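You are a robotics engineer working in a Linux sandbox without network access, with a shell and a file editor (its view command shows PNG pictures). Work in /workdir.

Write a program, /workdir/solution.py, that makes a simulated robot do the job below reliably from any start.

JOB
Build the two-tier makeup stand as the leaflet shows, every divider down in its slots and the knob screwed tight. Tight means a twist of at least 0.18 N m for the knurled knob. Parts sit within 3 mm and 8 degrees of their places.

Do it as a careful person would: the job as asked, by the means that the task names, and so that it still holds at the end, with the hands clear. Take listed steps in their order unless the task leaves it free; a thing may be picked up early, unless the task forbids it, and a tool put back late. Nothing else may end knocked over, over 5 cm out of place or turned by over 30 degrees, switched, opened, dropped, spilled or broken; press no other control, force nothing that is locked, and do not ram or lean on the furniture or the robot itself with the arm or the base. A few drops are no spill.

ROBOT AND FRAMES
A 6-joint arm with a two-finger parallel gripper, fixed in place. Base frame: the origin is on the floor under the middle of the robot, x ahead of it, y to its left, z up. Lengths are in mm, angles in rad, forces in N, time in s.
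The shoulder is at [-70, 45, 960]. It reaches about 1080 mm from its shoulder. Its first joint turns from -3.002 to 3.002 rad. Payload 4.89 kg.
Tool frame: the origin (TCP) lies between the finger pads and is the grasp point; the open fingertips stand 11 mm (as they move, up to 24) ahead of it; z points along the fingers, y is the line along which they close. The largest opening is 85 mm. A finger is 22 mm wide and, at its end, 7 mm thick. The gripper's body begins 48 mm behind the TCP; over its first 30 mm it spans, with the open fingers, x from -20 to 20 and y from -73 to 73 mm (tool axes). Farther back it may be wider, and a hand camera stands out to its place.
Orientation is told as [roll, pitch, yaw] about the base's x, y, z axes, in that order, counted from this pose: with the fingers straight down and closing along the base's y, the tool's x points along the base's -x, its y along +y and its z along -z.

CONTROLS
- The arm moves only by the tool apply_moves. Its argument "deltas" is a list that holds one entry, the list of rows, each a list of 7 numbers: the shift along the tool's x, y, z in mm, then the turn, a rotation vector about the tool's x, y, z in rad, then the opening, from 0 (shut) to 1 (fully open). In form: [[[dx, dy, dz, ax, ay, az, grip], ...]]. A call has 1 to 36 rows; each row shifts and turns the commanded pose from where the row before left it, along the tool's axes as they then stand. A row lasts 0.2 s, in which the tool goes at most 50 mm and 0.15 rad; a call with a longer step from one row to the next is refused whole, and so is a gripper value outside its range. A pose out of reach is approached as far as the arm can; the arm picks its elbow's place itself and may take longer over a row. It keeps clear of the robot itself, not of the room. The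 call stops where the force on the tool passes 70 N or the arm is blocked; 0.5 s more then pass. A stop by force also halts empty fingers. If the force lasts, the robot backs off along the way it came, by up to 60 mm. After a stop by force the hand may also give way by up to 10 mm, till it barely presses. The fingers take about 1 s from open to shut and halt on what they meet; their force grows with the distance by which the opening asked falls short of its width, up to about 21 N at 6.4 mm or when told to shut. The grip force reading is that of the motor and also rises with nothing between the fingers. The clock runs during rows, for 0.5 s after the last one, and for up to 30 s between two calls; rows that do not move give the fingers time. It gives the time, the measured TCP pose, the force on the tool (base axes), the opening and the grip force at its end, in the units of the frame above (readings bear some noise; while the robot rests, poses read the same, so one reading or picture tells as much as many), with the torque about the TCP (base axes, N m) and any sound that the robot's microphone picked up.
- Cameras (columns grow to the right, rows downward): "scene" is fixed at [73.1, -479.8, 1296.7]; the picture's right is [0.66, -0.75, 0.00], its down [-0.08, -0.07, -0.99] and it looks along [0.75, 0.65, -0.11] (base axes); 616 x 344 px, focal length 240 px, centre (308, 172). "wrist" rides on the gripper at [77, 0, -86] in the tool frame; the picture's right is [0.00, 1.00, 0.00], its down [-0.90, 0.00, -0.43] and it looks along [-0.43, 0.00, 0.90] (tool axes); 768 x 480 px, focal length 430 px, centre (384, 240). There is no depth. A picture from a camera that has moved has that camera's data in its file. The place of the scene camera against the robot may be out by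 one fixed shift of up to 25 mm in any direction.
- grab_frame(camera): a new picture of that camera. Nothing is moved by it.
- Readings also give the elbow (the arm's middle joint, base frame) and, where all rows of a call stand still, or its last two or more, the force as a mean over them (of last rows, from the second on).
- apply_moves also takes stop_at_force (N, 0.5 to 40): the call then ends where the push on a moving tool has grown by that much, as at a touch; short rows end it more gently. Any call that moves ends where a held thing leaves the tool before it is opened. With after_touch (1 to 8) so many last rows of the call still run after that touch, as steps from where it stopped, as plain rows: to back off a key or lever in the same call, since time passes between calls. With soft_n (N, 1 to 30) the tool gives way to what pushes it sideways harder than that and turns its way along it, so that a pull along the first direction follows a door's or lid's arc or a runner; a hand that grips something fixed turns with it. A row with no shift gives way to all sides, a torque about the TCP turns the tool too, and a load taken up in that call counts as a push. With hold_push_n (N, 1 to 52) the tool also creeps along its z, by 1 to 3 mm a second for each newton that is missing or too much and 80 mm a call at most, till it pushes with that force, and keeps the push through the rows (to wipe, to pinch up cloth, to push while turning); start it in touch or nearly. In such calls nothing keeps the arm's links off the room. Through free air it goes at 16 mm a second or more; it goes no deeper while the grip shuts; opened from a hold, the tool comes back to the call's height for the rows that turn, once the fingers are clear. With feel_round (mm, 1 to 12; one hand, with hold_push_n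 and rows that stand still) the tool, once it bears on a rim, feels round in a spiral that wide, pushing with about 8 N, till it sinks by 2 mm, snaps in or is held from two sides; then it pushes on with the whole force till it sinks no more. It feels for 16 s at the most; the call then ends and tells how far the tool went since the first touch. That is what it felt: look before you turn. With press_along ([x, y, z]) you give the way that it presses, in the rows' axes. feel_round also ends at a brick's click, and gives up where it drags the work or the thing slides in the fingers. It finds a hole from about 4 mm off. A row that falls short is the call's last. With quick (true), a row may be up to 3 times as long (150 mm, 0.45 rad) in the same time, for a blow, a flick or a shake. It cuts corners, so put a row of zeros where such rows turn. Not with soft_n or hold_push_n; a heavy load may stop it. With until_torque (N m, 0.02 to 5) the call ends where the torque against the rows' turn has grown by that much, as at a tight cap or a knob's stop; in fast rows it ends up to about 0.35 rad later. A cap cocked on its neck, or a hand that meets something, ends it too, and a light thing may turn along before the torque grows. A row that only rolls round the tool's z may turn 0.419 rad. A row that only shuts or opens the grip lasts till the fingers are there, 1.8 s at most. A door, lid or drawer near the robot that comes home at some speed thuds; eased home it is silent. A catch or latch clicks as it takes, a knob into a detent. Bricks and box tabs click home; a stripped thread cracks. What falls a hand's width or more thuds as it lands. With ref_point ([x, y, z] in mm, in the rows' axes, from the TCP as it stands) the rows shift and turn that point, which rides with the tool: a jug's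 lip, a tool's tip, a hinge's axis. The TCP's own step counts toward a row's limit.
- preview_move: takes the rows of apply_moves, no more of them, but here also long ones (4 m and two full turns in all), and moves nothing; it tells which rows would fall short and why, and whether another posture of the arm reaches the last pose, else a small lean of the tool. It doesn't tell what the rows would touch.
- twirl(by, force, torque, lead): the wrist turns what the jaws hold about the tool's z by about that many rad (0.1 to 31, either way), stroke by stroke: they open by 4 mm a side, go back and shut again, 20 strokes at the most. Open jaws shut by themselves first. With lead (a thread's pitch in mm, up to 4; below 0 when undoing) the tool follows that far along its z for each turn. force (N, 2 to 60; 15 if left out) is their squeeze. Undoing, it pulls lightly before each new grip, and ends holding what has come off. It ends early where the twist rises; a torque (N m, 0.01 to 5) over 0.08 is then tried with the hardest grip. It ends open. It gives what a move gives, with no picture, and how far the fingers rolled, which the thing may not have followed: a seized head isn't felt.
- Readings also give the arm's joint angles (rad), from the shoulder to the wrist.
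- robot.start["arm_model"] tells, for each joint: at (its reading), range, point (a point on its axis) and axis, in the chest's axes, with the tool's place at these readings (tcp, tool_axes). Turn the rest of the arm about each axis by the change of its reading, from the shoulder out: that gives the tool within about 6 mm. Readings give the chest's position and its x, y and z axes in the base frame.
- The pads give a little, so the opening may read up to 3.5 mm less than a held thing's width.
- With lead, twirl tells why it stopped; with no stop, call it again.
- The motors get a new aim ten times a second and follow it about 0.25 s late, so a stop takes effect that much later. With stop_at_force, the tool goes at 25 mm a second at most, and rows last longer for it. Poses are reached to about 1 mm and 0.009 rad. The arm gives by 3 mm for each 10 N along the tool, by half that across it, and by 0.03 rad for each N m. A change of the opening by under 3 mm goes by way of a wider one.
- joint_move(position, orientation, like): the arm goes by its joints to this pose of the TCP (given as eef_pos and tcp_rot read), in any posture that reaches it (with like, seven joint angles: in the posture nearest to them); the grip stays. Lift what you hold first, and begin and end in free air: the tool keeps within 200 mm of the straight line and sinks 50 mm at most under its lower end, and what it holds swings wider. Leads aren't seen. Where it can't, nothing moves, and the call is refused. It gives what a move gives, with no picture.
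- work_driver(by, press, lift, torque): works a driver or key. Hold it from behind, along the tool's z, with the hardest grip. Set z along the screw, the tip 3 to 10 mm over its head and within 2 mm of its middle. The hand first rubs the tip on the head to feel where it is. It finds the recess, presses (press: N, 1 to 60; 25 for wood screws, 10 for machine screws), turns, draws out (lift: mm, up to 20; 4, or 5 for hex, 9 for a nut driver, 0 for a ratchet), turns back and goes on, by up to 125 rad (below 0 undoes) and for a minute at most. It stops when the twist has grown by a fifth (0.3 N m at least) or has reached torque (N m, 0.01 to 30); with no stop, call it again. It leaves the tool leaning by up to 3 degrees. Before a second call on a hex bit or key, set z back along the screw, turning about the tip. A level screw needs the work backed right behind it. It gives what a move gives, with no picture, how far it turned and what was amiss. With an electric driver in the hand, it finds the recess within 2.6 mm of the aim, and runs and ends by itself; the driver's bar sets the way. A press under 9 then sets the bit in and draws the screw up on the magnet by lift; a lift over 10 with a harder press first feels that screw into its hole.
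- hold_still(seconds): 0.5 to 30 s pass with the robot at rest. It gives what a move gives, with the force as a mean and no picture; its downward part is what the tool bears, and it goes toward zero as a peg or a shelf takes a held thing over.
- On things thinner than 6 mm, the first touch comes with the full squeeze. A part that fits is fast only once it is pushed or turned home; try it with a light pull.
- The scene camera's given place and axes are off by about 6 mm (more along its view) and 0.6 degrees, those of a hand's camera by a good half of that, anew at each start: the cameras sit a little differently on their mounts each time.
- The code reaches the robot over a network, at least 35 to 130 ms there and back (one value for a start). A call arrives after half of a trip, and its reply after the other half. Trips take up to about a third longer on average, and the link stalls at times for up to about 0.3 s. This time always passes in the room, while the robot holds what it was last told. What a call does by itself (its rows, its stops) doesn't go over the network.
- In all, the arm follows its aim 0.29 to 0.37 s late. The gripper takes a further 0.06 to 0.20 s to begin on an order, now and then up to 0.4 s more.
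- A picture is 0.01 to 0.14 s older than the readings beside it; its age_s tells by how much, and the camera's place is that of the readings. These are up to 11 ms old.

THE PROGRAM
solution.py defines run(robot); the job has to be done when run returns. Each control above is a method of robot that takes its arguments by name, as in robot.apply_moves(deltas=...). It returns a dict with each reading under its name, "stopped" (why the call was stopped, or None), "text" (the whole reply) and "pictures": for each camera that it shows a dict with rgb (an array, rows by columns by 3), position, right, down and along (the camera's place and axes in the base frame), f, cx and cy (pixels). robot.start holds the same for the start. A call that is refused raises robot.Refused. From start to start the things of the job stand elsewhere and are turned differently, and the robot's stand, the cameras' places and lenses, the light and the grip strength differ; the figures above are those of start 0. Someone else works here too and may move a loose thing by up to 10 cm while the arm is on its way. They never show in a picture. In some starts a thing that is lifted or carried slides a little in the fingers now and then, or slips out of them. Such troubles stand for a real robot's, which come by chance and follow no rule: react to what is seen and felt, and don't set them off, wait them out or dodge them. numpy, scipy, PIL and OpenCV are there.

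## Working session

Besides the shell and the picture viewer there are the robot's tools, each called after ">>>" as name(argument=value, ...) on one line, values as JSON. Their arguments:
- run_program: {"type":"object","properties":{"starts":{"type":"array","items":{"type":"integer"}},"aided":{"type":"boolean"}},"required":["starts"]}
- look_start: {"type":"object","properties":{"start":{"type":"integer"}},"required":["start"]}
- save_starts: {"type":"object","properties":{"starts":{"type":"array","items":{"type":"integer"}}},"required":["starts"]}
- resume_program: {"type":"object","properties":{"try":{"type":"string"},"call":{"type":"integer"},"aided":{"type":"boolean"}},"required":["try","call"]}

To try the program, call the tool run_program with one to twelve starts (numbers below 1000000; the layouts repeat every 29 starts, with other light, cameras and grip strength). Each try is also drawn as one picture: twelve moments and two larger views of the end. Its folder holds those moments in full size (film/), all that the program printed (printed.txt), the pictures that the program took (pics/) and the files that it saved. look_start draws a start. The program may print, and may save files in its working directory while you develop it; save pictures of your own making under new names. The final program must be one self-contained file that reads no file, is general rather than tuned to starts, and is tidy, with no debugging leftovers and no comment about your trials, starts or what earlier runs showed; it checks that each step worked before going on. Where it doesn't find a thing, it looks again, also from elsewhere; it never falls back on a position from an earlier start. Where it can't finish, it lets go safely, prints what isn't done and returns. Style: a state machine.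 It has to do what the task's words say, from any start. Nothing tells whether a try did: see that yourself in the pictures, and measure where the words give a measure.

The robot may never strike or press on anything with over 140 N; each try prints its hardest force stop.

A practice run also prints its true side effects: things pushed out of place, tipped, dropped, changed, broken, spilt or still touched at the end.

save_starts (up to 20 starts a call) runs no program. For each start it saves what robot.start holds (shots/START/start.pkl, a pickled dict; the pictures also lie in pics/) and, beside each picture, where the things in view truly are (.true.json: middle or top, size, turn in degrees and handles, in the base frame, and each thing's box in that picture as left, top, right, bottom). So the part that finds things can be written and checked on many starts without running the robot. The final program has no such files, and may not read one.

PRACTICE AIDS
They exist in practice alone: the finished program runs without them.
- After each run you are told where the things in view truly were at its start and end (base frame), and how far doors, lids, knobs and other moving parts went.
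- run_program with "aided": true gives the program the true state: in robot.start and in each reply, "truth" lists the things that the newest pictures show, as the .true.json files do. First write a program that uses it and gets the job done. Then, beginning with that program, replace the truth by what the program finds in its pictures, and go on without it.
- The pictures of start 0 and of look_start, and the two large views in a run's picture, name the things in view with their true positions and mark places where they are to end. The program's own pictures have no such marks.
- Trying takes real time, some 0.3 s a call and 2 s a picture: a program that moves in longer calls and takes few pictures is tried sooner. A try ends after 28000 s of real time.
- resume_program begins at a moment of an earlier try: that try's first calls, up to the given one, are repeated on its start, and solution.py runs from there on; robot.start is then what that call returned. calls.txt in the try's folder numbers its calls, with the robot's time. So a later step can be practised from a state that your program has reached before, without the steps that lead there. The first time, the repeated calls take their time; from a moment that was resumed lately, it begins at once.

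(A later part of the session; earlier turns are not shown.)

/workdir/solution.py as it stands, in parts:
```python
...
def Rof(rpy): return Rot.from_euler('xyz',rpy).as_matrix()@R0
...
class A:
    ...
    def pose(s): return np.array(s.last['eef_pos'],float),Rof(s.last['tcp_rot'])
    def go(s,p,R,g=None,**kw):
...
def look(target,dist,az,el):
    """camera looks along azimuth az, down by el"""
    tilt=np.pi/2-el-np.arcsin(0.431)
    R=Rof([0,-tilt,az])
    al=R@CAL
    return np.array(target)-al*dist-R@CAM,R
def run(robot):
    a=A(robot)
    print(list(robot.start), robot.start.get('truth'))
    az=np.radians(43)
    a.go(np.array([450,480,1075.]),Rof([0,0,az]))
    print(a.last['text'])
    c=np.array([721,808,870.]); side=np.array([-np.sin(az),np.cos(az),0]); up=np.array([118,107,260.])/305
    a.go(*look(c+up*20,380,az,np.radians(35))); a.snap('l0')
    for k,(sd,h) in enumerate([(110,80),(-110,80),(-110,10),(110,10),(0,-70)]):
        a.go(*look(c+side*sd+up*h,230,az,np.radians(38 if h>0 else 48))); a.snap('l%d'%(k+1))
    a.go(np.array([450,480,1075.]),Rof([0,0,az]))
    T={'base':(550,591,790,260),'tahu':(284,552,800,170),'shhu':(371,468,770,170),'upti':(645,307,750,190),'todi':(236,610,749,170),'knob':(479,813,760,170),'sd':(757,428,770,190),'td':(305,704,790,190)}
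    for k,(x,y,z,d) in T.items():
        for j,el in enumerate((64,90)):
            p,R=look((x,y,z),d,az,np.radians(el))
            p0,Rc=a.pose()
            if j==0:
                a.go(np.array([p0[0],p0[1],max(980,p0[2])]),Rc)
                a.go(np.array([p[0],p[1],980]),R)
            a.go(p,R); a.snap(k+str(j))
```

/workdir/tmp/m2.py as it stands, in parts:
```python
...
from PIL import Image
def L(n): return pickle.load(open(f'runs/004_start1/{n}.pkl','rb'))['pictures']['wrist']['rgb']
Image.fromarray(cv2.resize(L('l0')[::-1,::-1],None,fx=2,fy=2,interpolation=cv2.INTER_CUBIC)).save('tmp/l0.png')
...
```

View /workdir/tmp/l0.png

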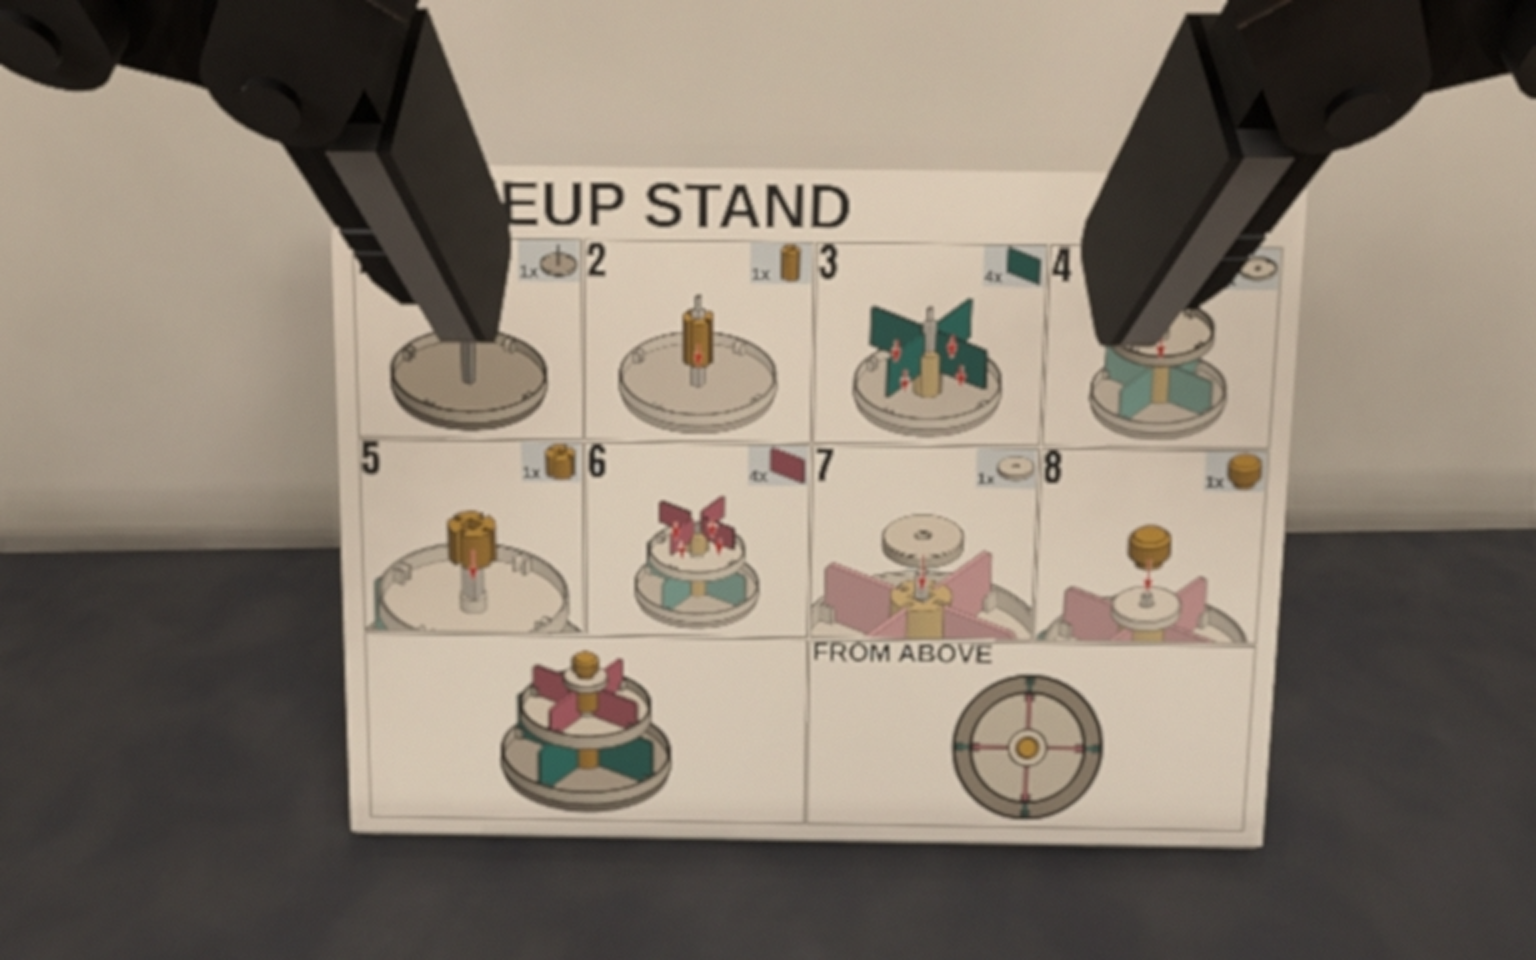

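View /workdir/tmp/l1.png

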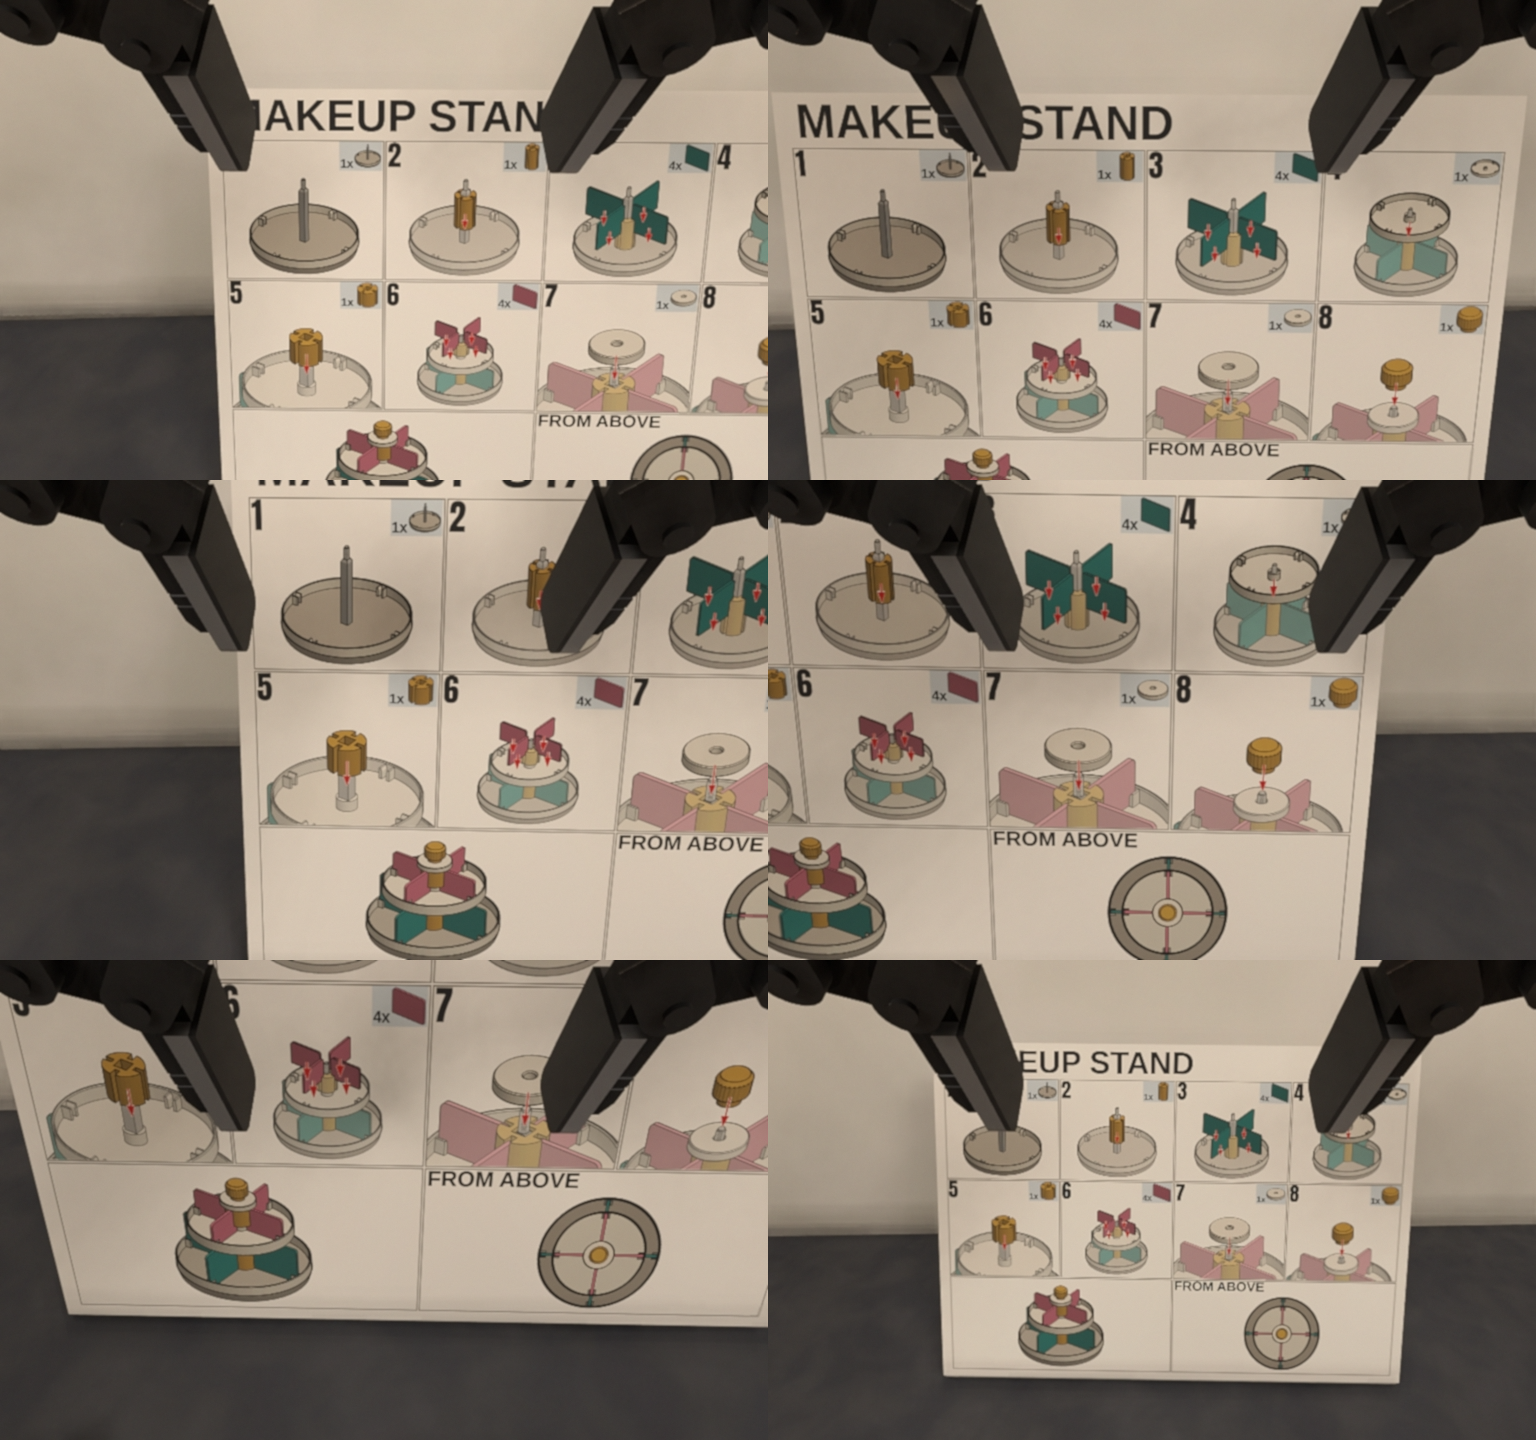

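View /workdir/tmp/p1.png

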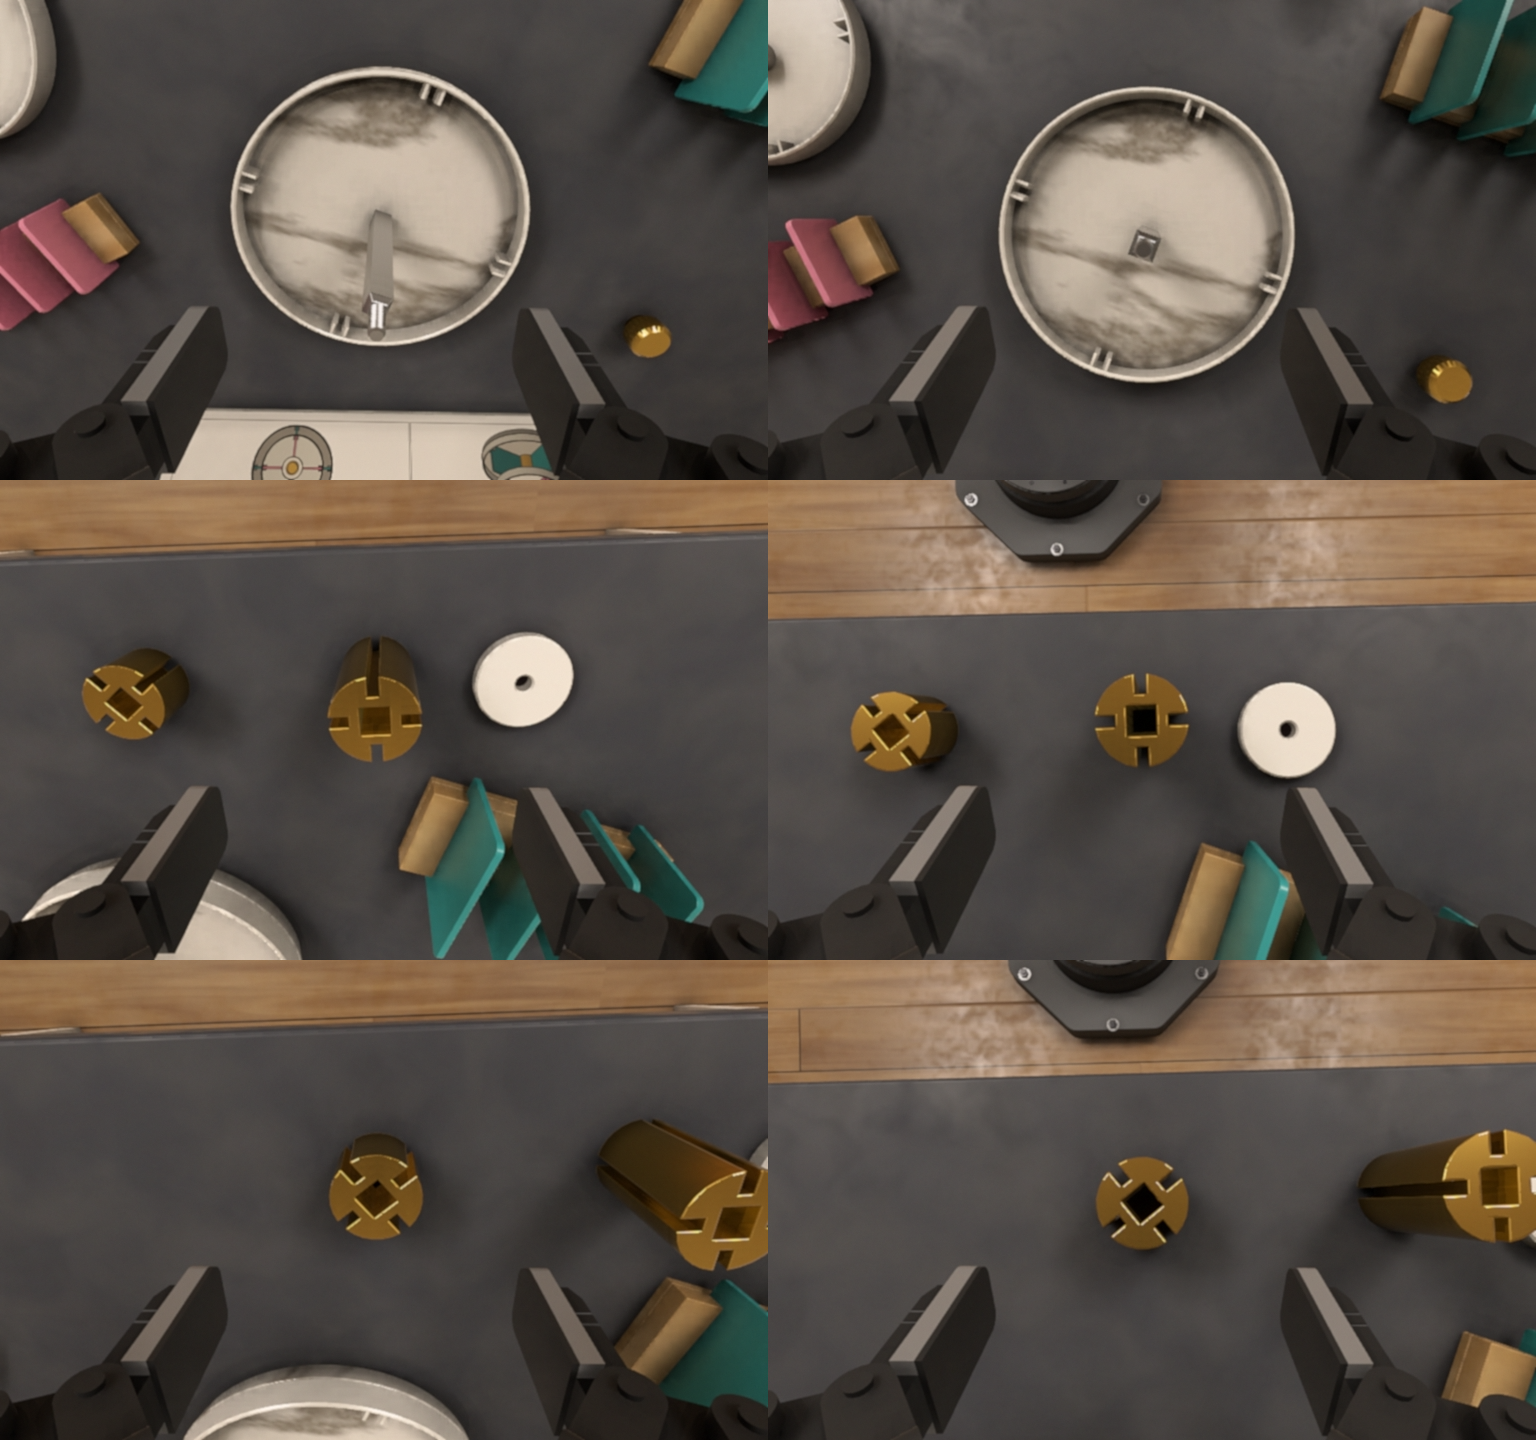

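View /workdir/tmp/p2.png

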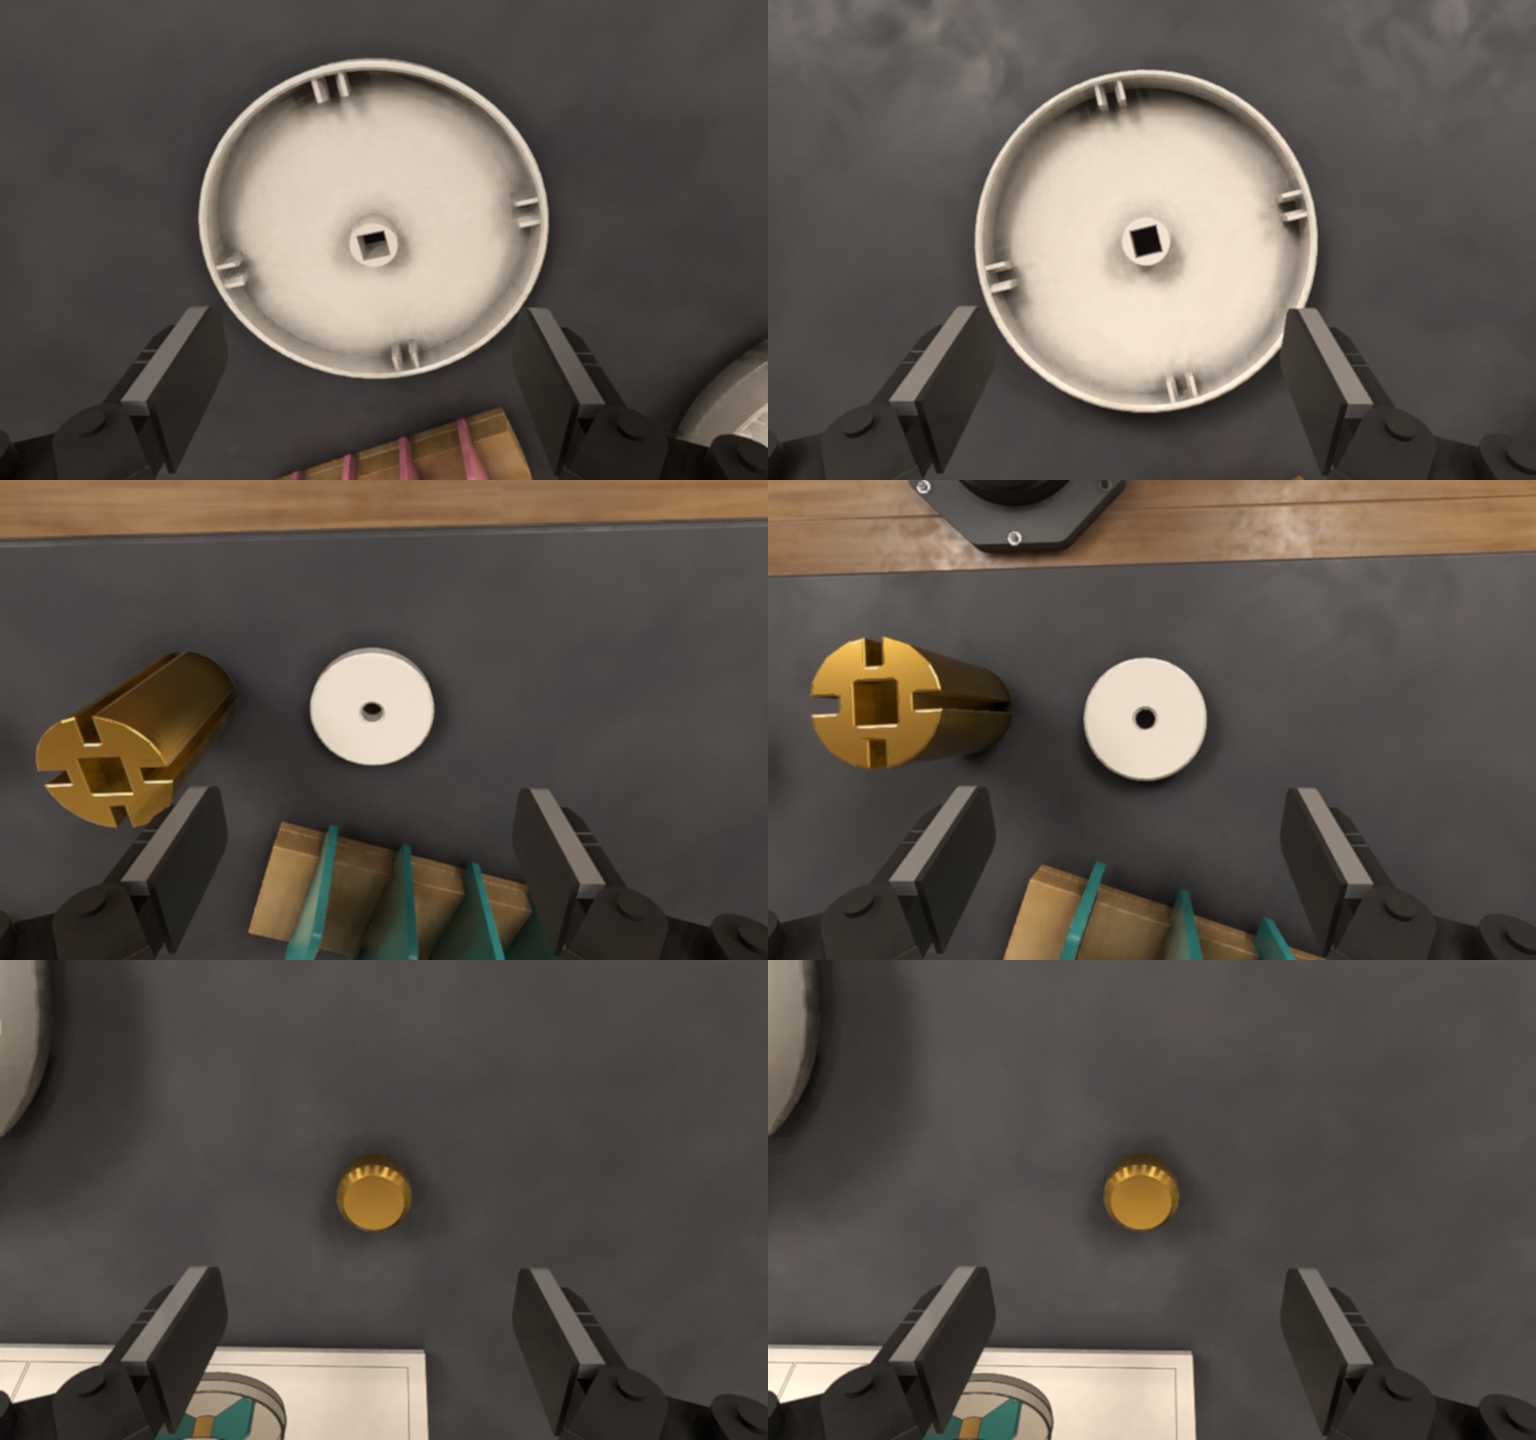

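View /workdir/tmp/p3.png

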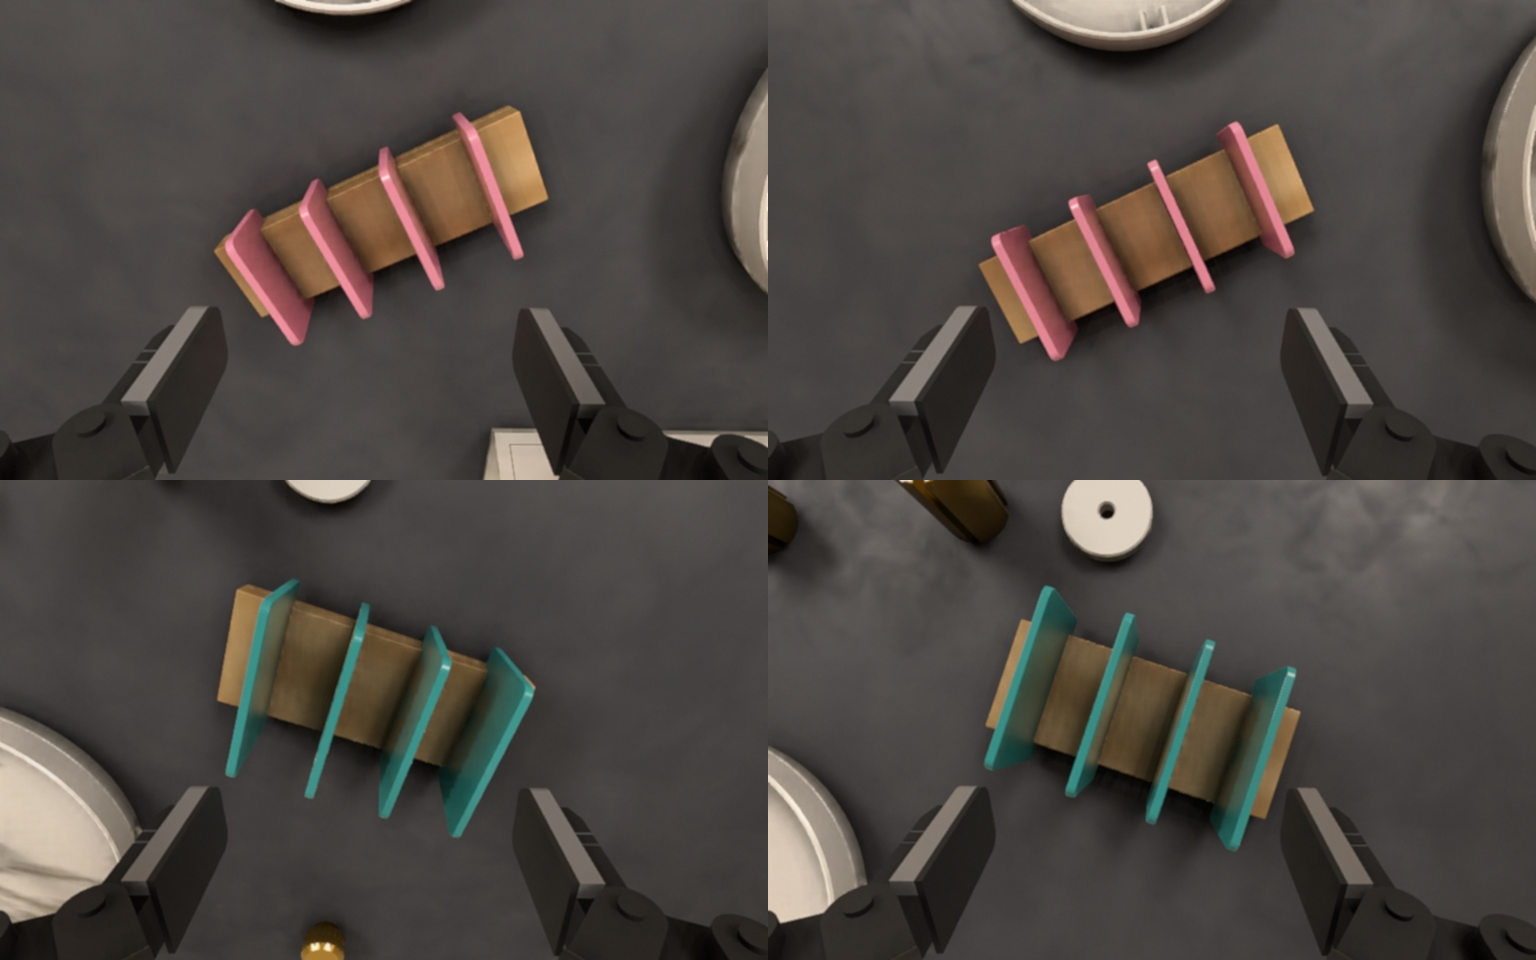

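```bash
cd /workdir; python3 - <<'E'
s=open('solution.py').read()
i=s.index("def run(")
s=s[:i]+'''def run(robot):
    a=A(robot)
    def snap(name):
        r=robot.grab_frame(camera='wrist'); r['state']={k:v for k,v in a.last.items()}
        pickle.dump(r,open(name+'.pkl','wb'))
    def view(name,t,d,az,el,safe=940):
        p,R=look(t,d,np.radians(az),np.radians(el))
        p0,Rc=a.pose()
        if safe:
            a.go(np.array([p0[0],p0[1],max(safe,p0[2])]),Rc)
            a.go(np.array([p[0],p[1],max(safe,p[2])]),R)
        a.go(p,R); snap(name)
    a.go(np.array([250,500,1000.]),Rof([0,0,1.0]))
    for k,g in enumerate((1,0.75,0.6,0.45,0.3,0.15,0.0)):
        a.go(*a.pose(),g=g); a.last=robot.hold_still(seconds=1.0); print(a.last['text']); snap('g%d'%k)
    a.go(*a.pose(),g=1.0)
    B=(309,590)
    for k,az in enumerate((-64,-19,26,71,116,161,206)):
        view('b%d'%k,B+(790,),240,az,64,None)
    view('b7',B+(800,),250,116,90,None)
    view('p0',B+(872,),135,116,90,None)
    view('p1',B+(862,),150,116,64,None)
    view('p2',B+(862,),140,116,35,None)
    view('p3',B+(862,),140,71,20,None)
    view('p4',B+(790,),260,71,20,None)
    a.go(np.array([250,500,1000.]),Rof([0,0,1.0]))
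    c=np.array([309,590,770.])+88*np.array([np.cos(np.radians(-64)),np.sin(np.radians(-64)),0])
    view('r0',c,135,26,90)
    view('r1',c,140,26,64,None)
    view('r2',c,140,-19,64,None)
    U=(570,337,752)
    for k,(az,el,d) in enumerate(((-1,64,190),(89,64,190),(89,90,140),(89,40,170),(-1,30,170))):
        view('u%d'%k,U,d,az,el,940 if k==0 else None)
    for k,(az,el,d) in enumerate(((40,64,135),(40,90,125),(40,35,135))):
        view('s%d'%k,(427,413,770),d,az,el,940 if k==0 else None)
    for k,(az,el,d) in enumerate(((120,64,135),(120,90,125),(120,30,135))):
        view('k%d'%k,(58,639,765),d,az,el,940 if k==0 else None)
    for k,(az,el,d) in enumerate(((120,64,135),(120,30,140))):
        view('d%d'%k,(78,852,750),d,az,el,940 if k==0 else None)
    for k,(az,el,d) in enumerate(((53,64,170),(53,30,180),(98,40,180))):
        view('t%d'%k,(236,885,780),d,az,el,940 if k==0 else None)
'''
open('solution.py','w').write(s)
E
```

```text
(no output)
```

>>> run_program(starts=[2], aided=true)

```text
start 2: the program ran to its end; ended at 121 s after 100 calls; force stops 0; side effects: none; picture: runs/005_start2/film.png
truly, at the start (base frame, mm): stand base middle [309.0, 590.0, 811.0], turned -64.0 degrees; tall hub middle [435.0, 706.0, 771.0], turned 80.0 degrees; short hub middle [427.0, 413.0, 755.0], turned -140.0 degrees; upper tier middle [570.0, 337.0, 749.0], turned 89.0 degrees; tall divider middle [193.0, 918.0, 776.0], turned 53.0 degrees; tall divider middle [221.0, 896.0, 776.0], turned 53.0 degrees; tall divider middle [250.0, 874.0, 776.0], turned 53.0 degrees; tall divider middle [279.0, 853.0, 776.0], turned 53.0 degrees; short divider middle [632.0, 578.0, 766.0], turned 39.0 degrees; short divider middle [655.0, 550.0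, 766.0], turned 39.0 degrees; short divider middle [678.0, 522.0, 766.0], turned 39.0 degrees; short divider middle [701.0, 494.0, 766.0], turned 39.0 degrees; top disc middle [78.0, 852.0, 744.0], turned 143.0 degrees; knurled knob middle [58.0, 639.0, 752.0], turned 119.0 degrees; divider holder middle [236.0, 885.0, 749.0], turned -37.0 degrees
truly, at the end (base frame, mm): stand base middle [309.0, 590.0, 811.0], turned -64.0 degrees; tall hub middle [435.0, 706.0, 771.0], turned 80.0 degrees; upper tier middle [570.0, 337.0, 749.0], turned 89.0 degrees; tall divider middle [193.0, 918.0, 776.0], turned 53.0 degrees; tall divider middle [221.0, 896.0, 776.0], turned 53.0 degrees; tall divider middle [250.0, 874.0, 776.0], turned 53.0 degrees; tall divider middle [279.0, 853.0, 776.0], turned 53.0 degrees; short divider middle [632.0, 578.0, 766.0], turned 39.0 degrees; short divider middle [655.0, 550.0, 766.0], turned 39.0 degrees; short divider middle [678.0, 522.0, 766.0], turned 39.0 degrees; short divider middle [701.0, 494.0, 766.0], turned 39.0 degrees; top disc middle [78.0, 852.0, 744.0], turned 143.0 degrees; knurled knob middle [58.0, 639.0, 752.0], turned 119.0 degrees; divider holder middle [236.0, 885.0, 749.0], turned -37.0 degrees; leaflet middle [585.0, 862.0, 873.0], turned -46.0 degrees
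0.    -0.008  0.698] -> [441.4, 424.2, 806.4] [0.0, -0.005, 0.697] None [0.6, 0.466, 0.0, 1.943, 2.414, 1.571, -0.094] []
go [451.8 433.8 784.2] [-0.     0.446  0.698] -> [451.2, 435.5, 784.3] [0.007, 0.443, 0.705] None [0.62, 0.702, 0.0, 1.525, 1.784, 1.6, -0.077] []
go [426.  412.2 810.4] [ 0.    -0.514  0.698] -> [426.0, 412.4, 810.8] [-0.001, -0.511, 0.7] None [0.572, 0.461, 0.0, 2.323, 3.292, 1.511, -0.112] []
go [426.  412.4 940. ] [-0.001 -0.511  0.7  ] -> [427.1, 412.5, 940.5] [-0.002, -0.51, 0.7] None [0.571, 0.122, 0.0, 2.239, 2.868, 1.511, -0.112] []
go [ 48.7 655.  940. ] [ 0.    -0.008  2.094] -> [47.2, 656.4, 937.1] [-0.004, -0.005, 2.091] None [1.384, 0.45, 0.0, 1.553, 2.011, 1.569, -0.707] []
go [ 48.7 655.  801. ] [ 0.    -0.008  2.094] -> [50.4, 654.6, 802.4] [-0.002, -0.012, 2.098] None [1.377, 0.62, 0.0, 1.686, 2.316, 1.564, -0.721] []
go [ 41.8 667.1 779.2] [0.    0.446 2.094] -> [40.8, 667.1, 779.4] [0.0, 0.449, 2.096] None [1.489, 0.857, 0.0, 1.26, 1.742, 1.82, -0.56] []
go [ 60.4 634.9 805.2] [ 0.    -0.602  2.094] -> [60.8, 634.9, 805.0] [0.005, -0.604, 2.091] None [1.176, 0.581, 0.0, 2.089, 3.065, 1.101, -0.82] []
go [ 60.8 634.9 940. ] [ 0.005 -0.604  2.091] -> [59.9, 634.6, 939.7] [0.005, -0.602, 2.089] None [1.178, 0.293, 0.0, 2.023, 2.71, 1.101, -0.819] []
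go [ 68.7 868.  940. ] [ 0.    -0.008  2.094] -> [68.8, 868.1, 940.0] [-0.002, -0.007, 2.094] None [1.405, 1.028, 0.0, 0.538, 1.573, 1.567, -0.689] []
go [ 68.7 868.  786. ] [ 0.    -0.008  2.094] -> [68.6, 869.1, 785.5] [0.0, -0.012, 2.094] None [1.403, 1.121, 0.0, 0.757, 1.887, 1.562, -0.691] []
go [ 82.5 844.1 792.7] [ 0.    -0.602  2.094] -> [82.4, 844.1, 793.8] [0.0, -0.604, 2.093] None [1.262, 0.923, 0.0, 1.391, 2.751, 1.138, -0.735] []
go [ 82.4 844.1 940. ] [ 0.    -0.604  2.093] -> [82.5, 844.2, 940.0] [0.0, -0.604, 2.093] None [1.262, 0.721, 0.0, 1.332, 2.489, 1.138, -0.735] []
go [237.9 887.5 940. ] [ 0.    -0.008  0.925] -> [233.5, 885.7, 938.9] [0.007, -0.023, 0.953] None [1.229, 1.271, 0.0, 0.061, 1.354, 1.571, 0.276] []
go [237.9 887.5 847.4] [ 0.    -0.008  0.925] -> [237.7, 887.8, 847.6] [0.002, -0.007, 0.924] None [1.225, 1.239, 0.0, 0.356, 1.602, 1.571, 0.3] []
go [209.7 850.1 842.7] [-0.    -0.602  0.925] -> [210.3, 850.1, 843.1] [0.0, -0.598, 0.926] None [1.297, 0.902, 0.0, 1.309, 2.777, 1.775, 0.311] []
go [240.5 853.1 849.3] [ 0.    -0.427  1.71 ] -> [240.1, 853.1, 849.6] [-0.005, -0.435, 1.715] None [1.145, 0.894, 0.0, 1.194, 2.463, 1.347, -0.525] []
```

```bash
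cd /workdir; ls runs
```

```text
002_start1
004_start1
005_start2
```

```bash
cd /workdir; cat > tmp/mk.py <<'E'
import pickle,numpy as np,cv2,sys
from PIL import Image
# usage: mk.py run out cols crop(x0,y0,x1,y1) scale names...
run,out,cols,crop,sc=sys.argv[1:6]; cols=int(cols); sc=float(sc); x0,y0,x1,y1=map(int,crop.split(','))
ims=[]
for n in sys.argv[6:]:
    if n[0].isdigit(): a=np.array(Image.open(f'{run}/pics/{int(n):03d}_wrist.png').convert('RGB'))
    else: a=pickle.load(open(f'{run}/{n}.pkl','rb'))['pictures']['wrist']['rgb']
    a=cv2.resize(a[y0:y1,x0:x1],None,fx=sc,fy=sc,interpolation=cv2.INTER_CUBIC if sc>1 else cv2.INTER_AREA).copy();cv2.putText(a,n,(5,20),0,0.7,(255,0,0),2);ims.append(a)
while len(ims)%cols: ims.append(ims[0]*0)
Image.fromarray(np.vstack([np.hstack(ims[i:i+cols]) for i in range(0,len(ims),cols)])).save(out)
E
R=runs/005_start2; python3 tmp/mk.py $R tmp/a.png 3 184,40,584,440 1.3 p0 p1 p2 p3 p4 r0 r1 r2 u3; python3 tmp/mk.py $R tmp/b.png 4 284,140,484,340 2 u2 u3 u4 s0 s1 s2 k0 k1 k2 d0 d1 t1;  python3 tmp/mk.py $R tmp/c.png 3 0,0,768,480 0.66 g0 g2 g4 g5 g6 t2; grep -E "opening|grasp" $R/printed.txt | head -20
```

```text
opening: 85.1
grasp_force: 0.1
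opening: 64.5
grasp_force: 0.1
opening: 51.3
grasp_force: 0.1
opening: 38.3
grasp_force: 0.0
opening: 25.1
grasp_force: 0.0
opening: 13.1
grasp_force: 0.1
opening: 0.1
grasp_force: 32.5
```

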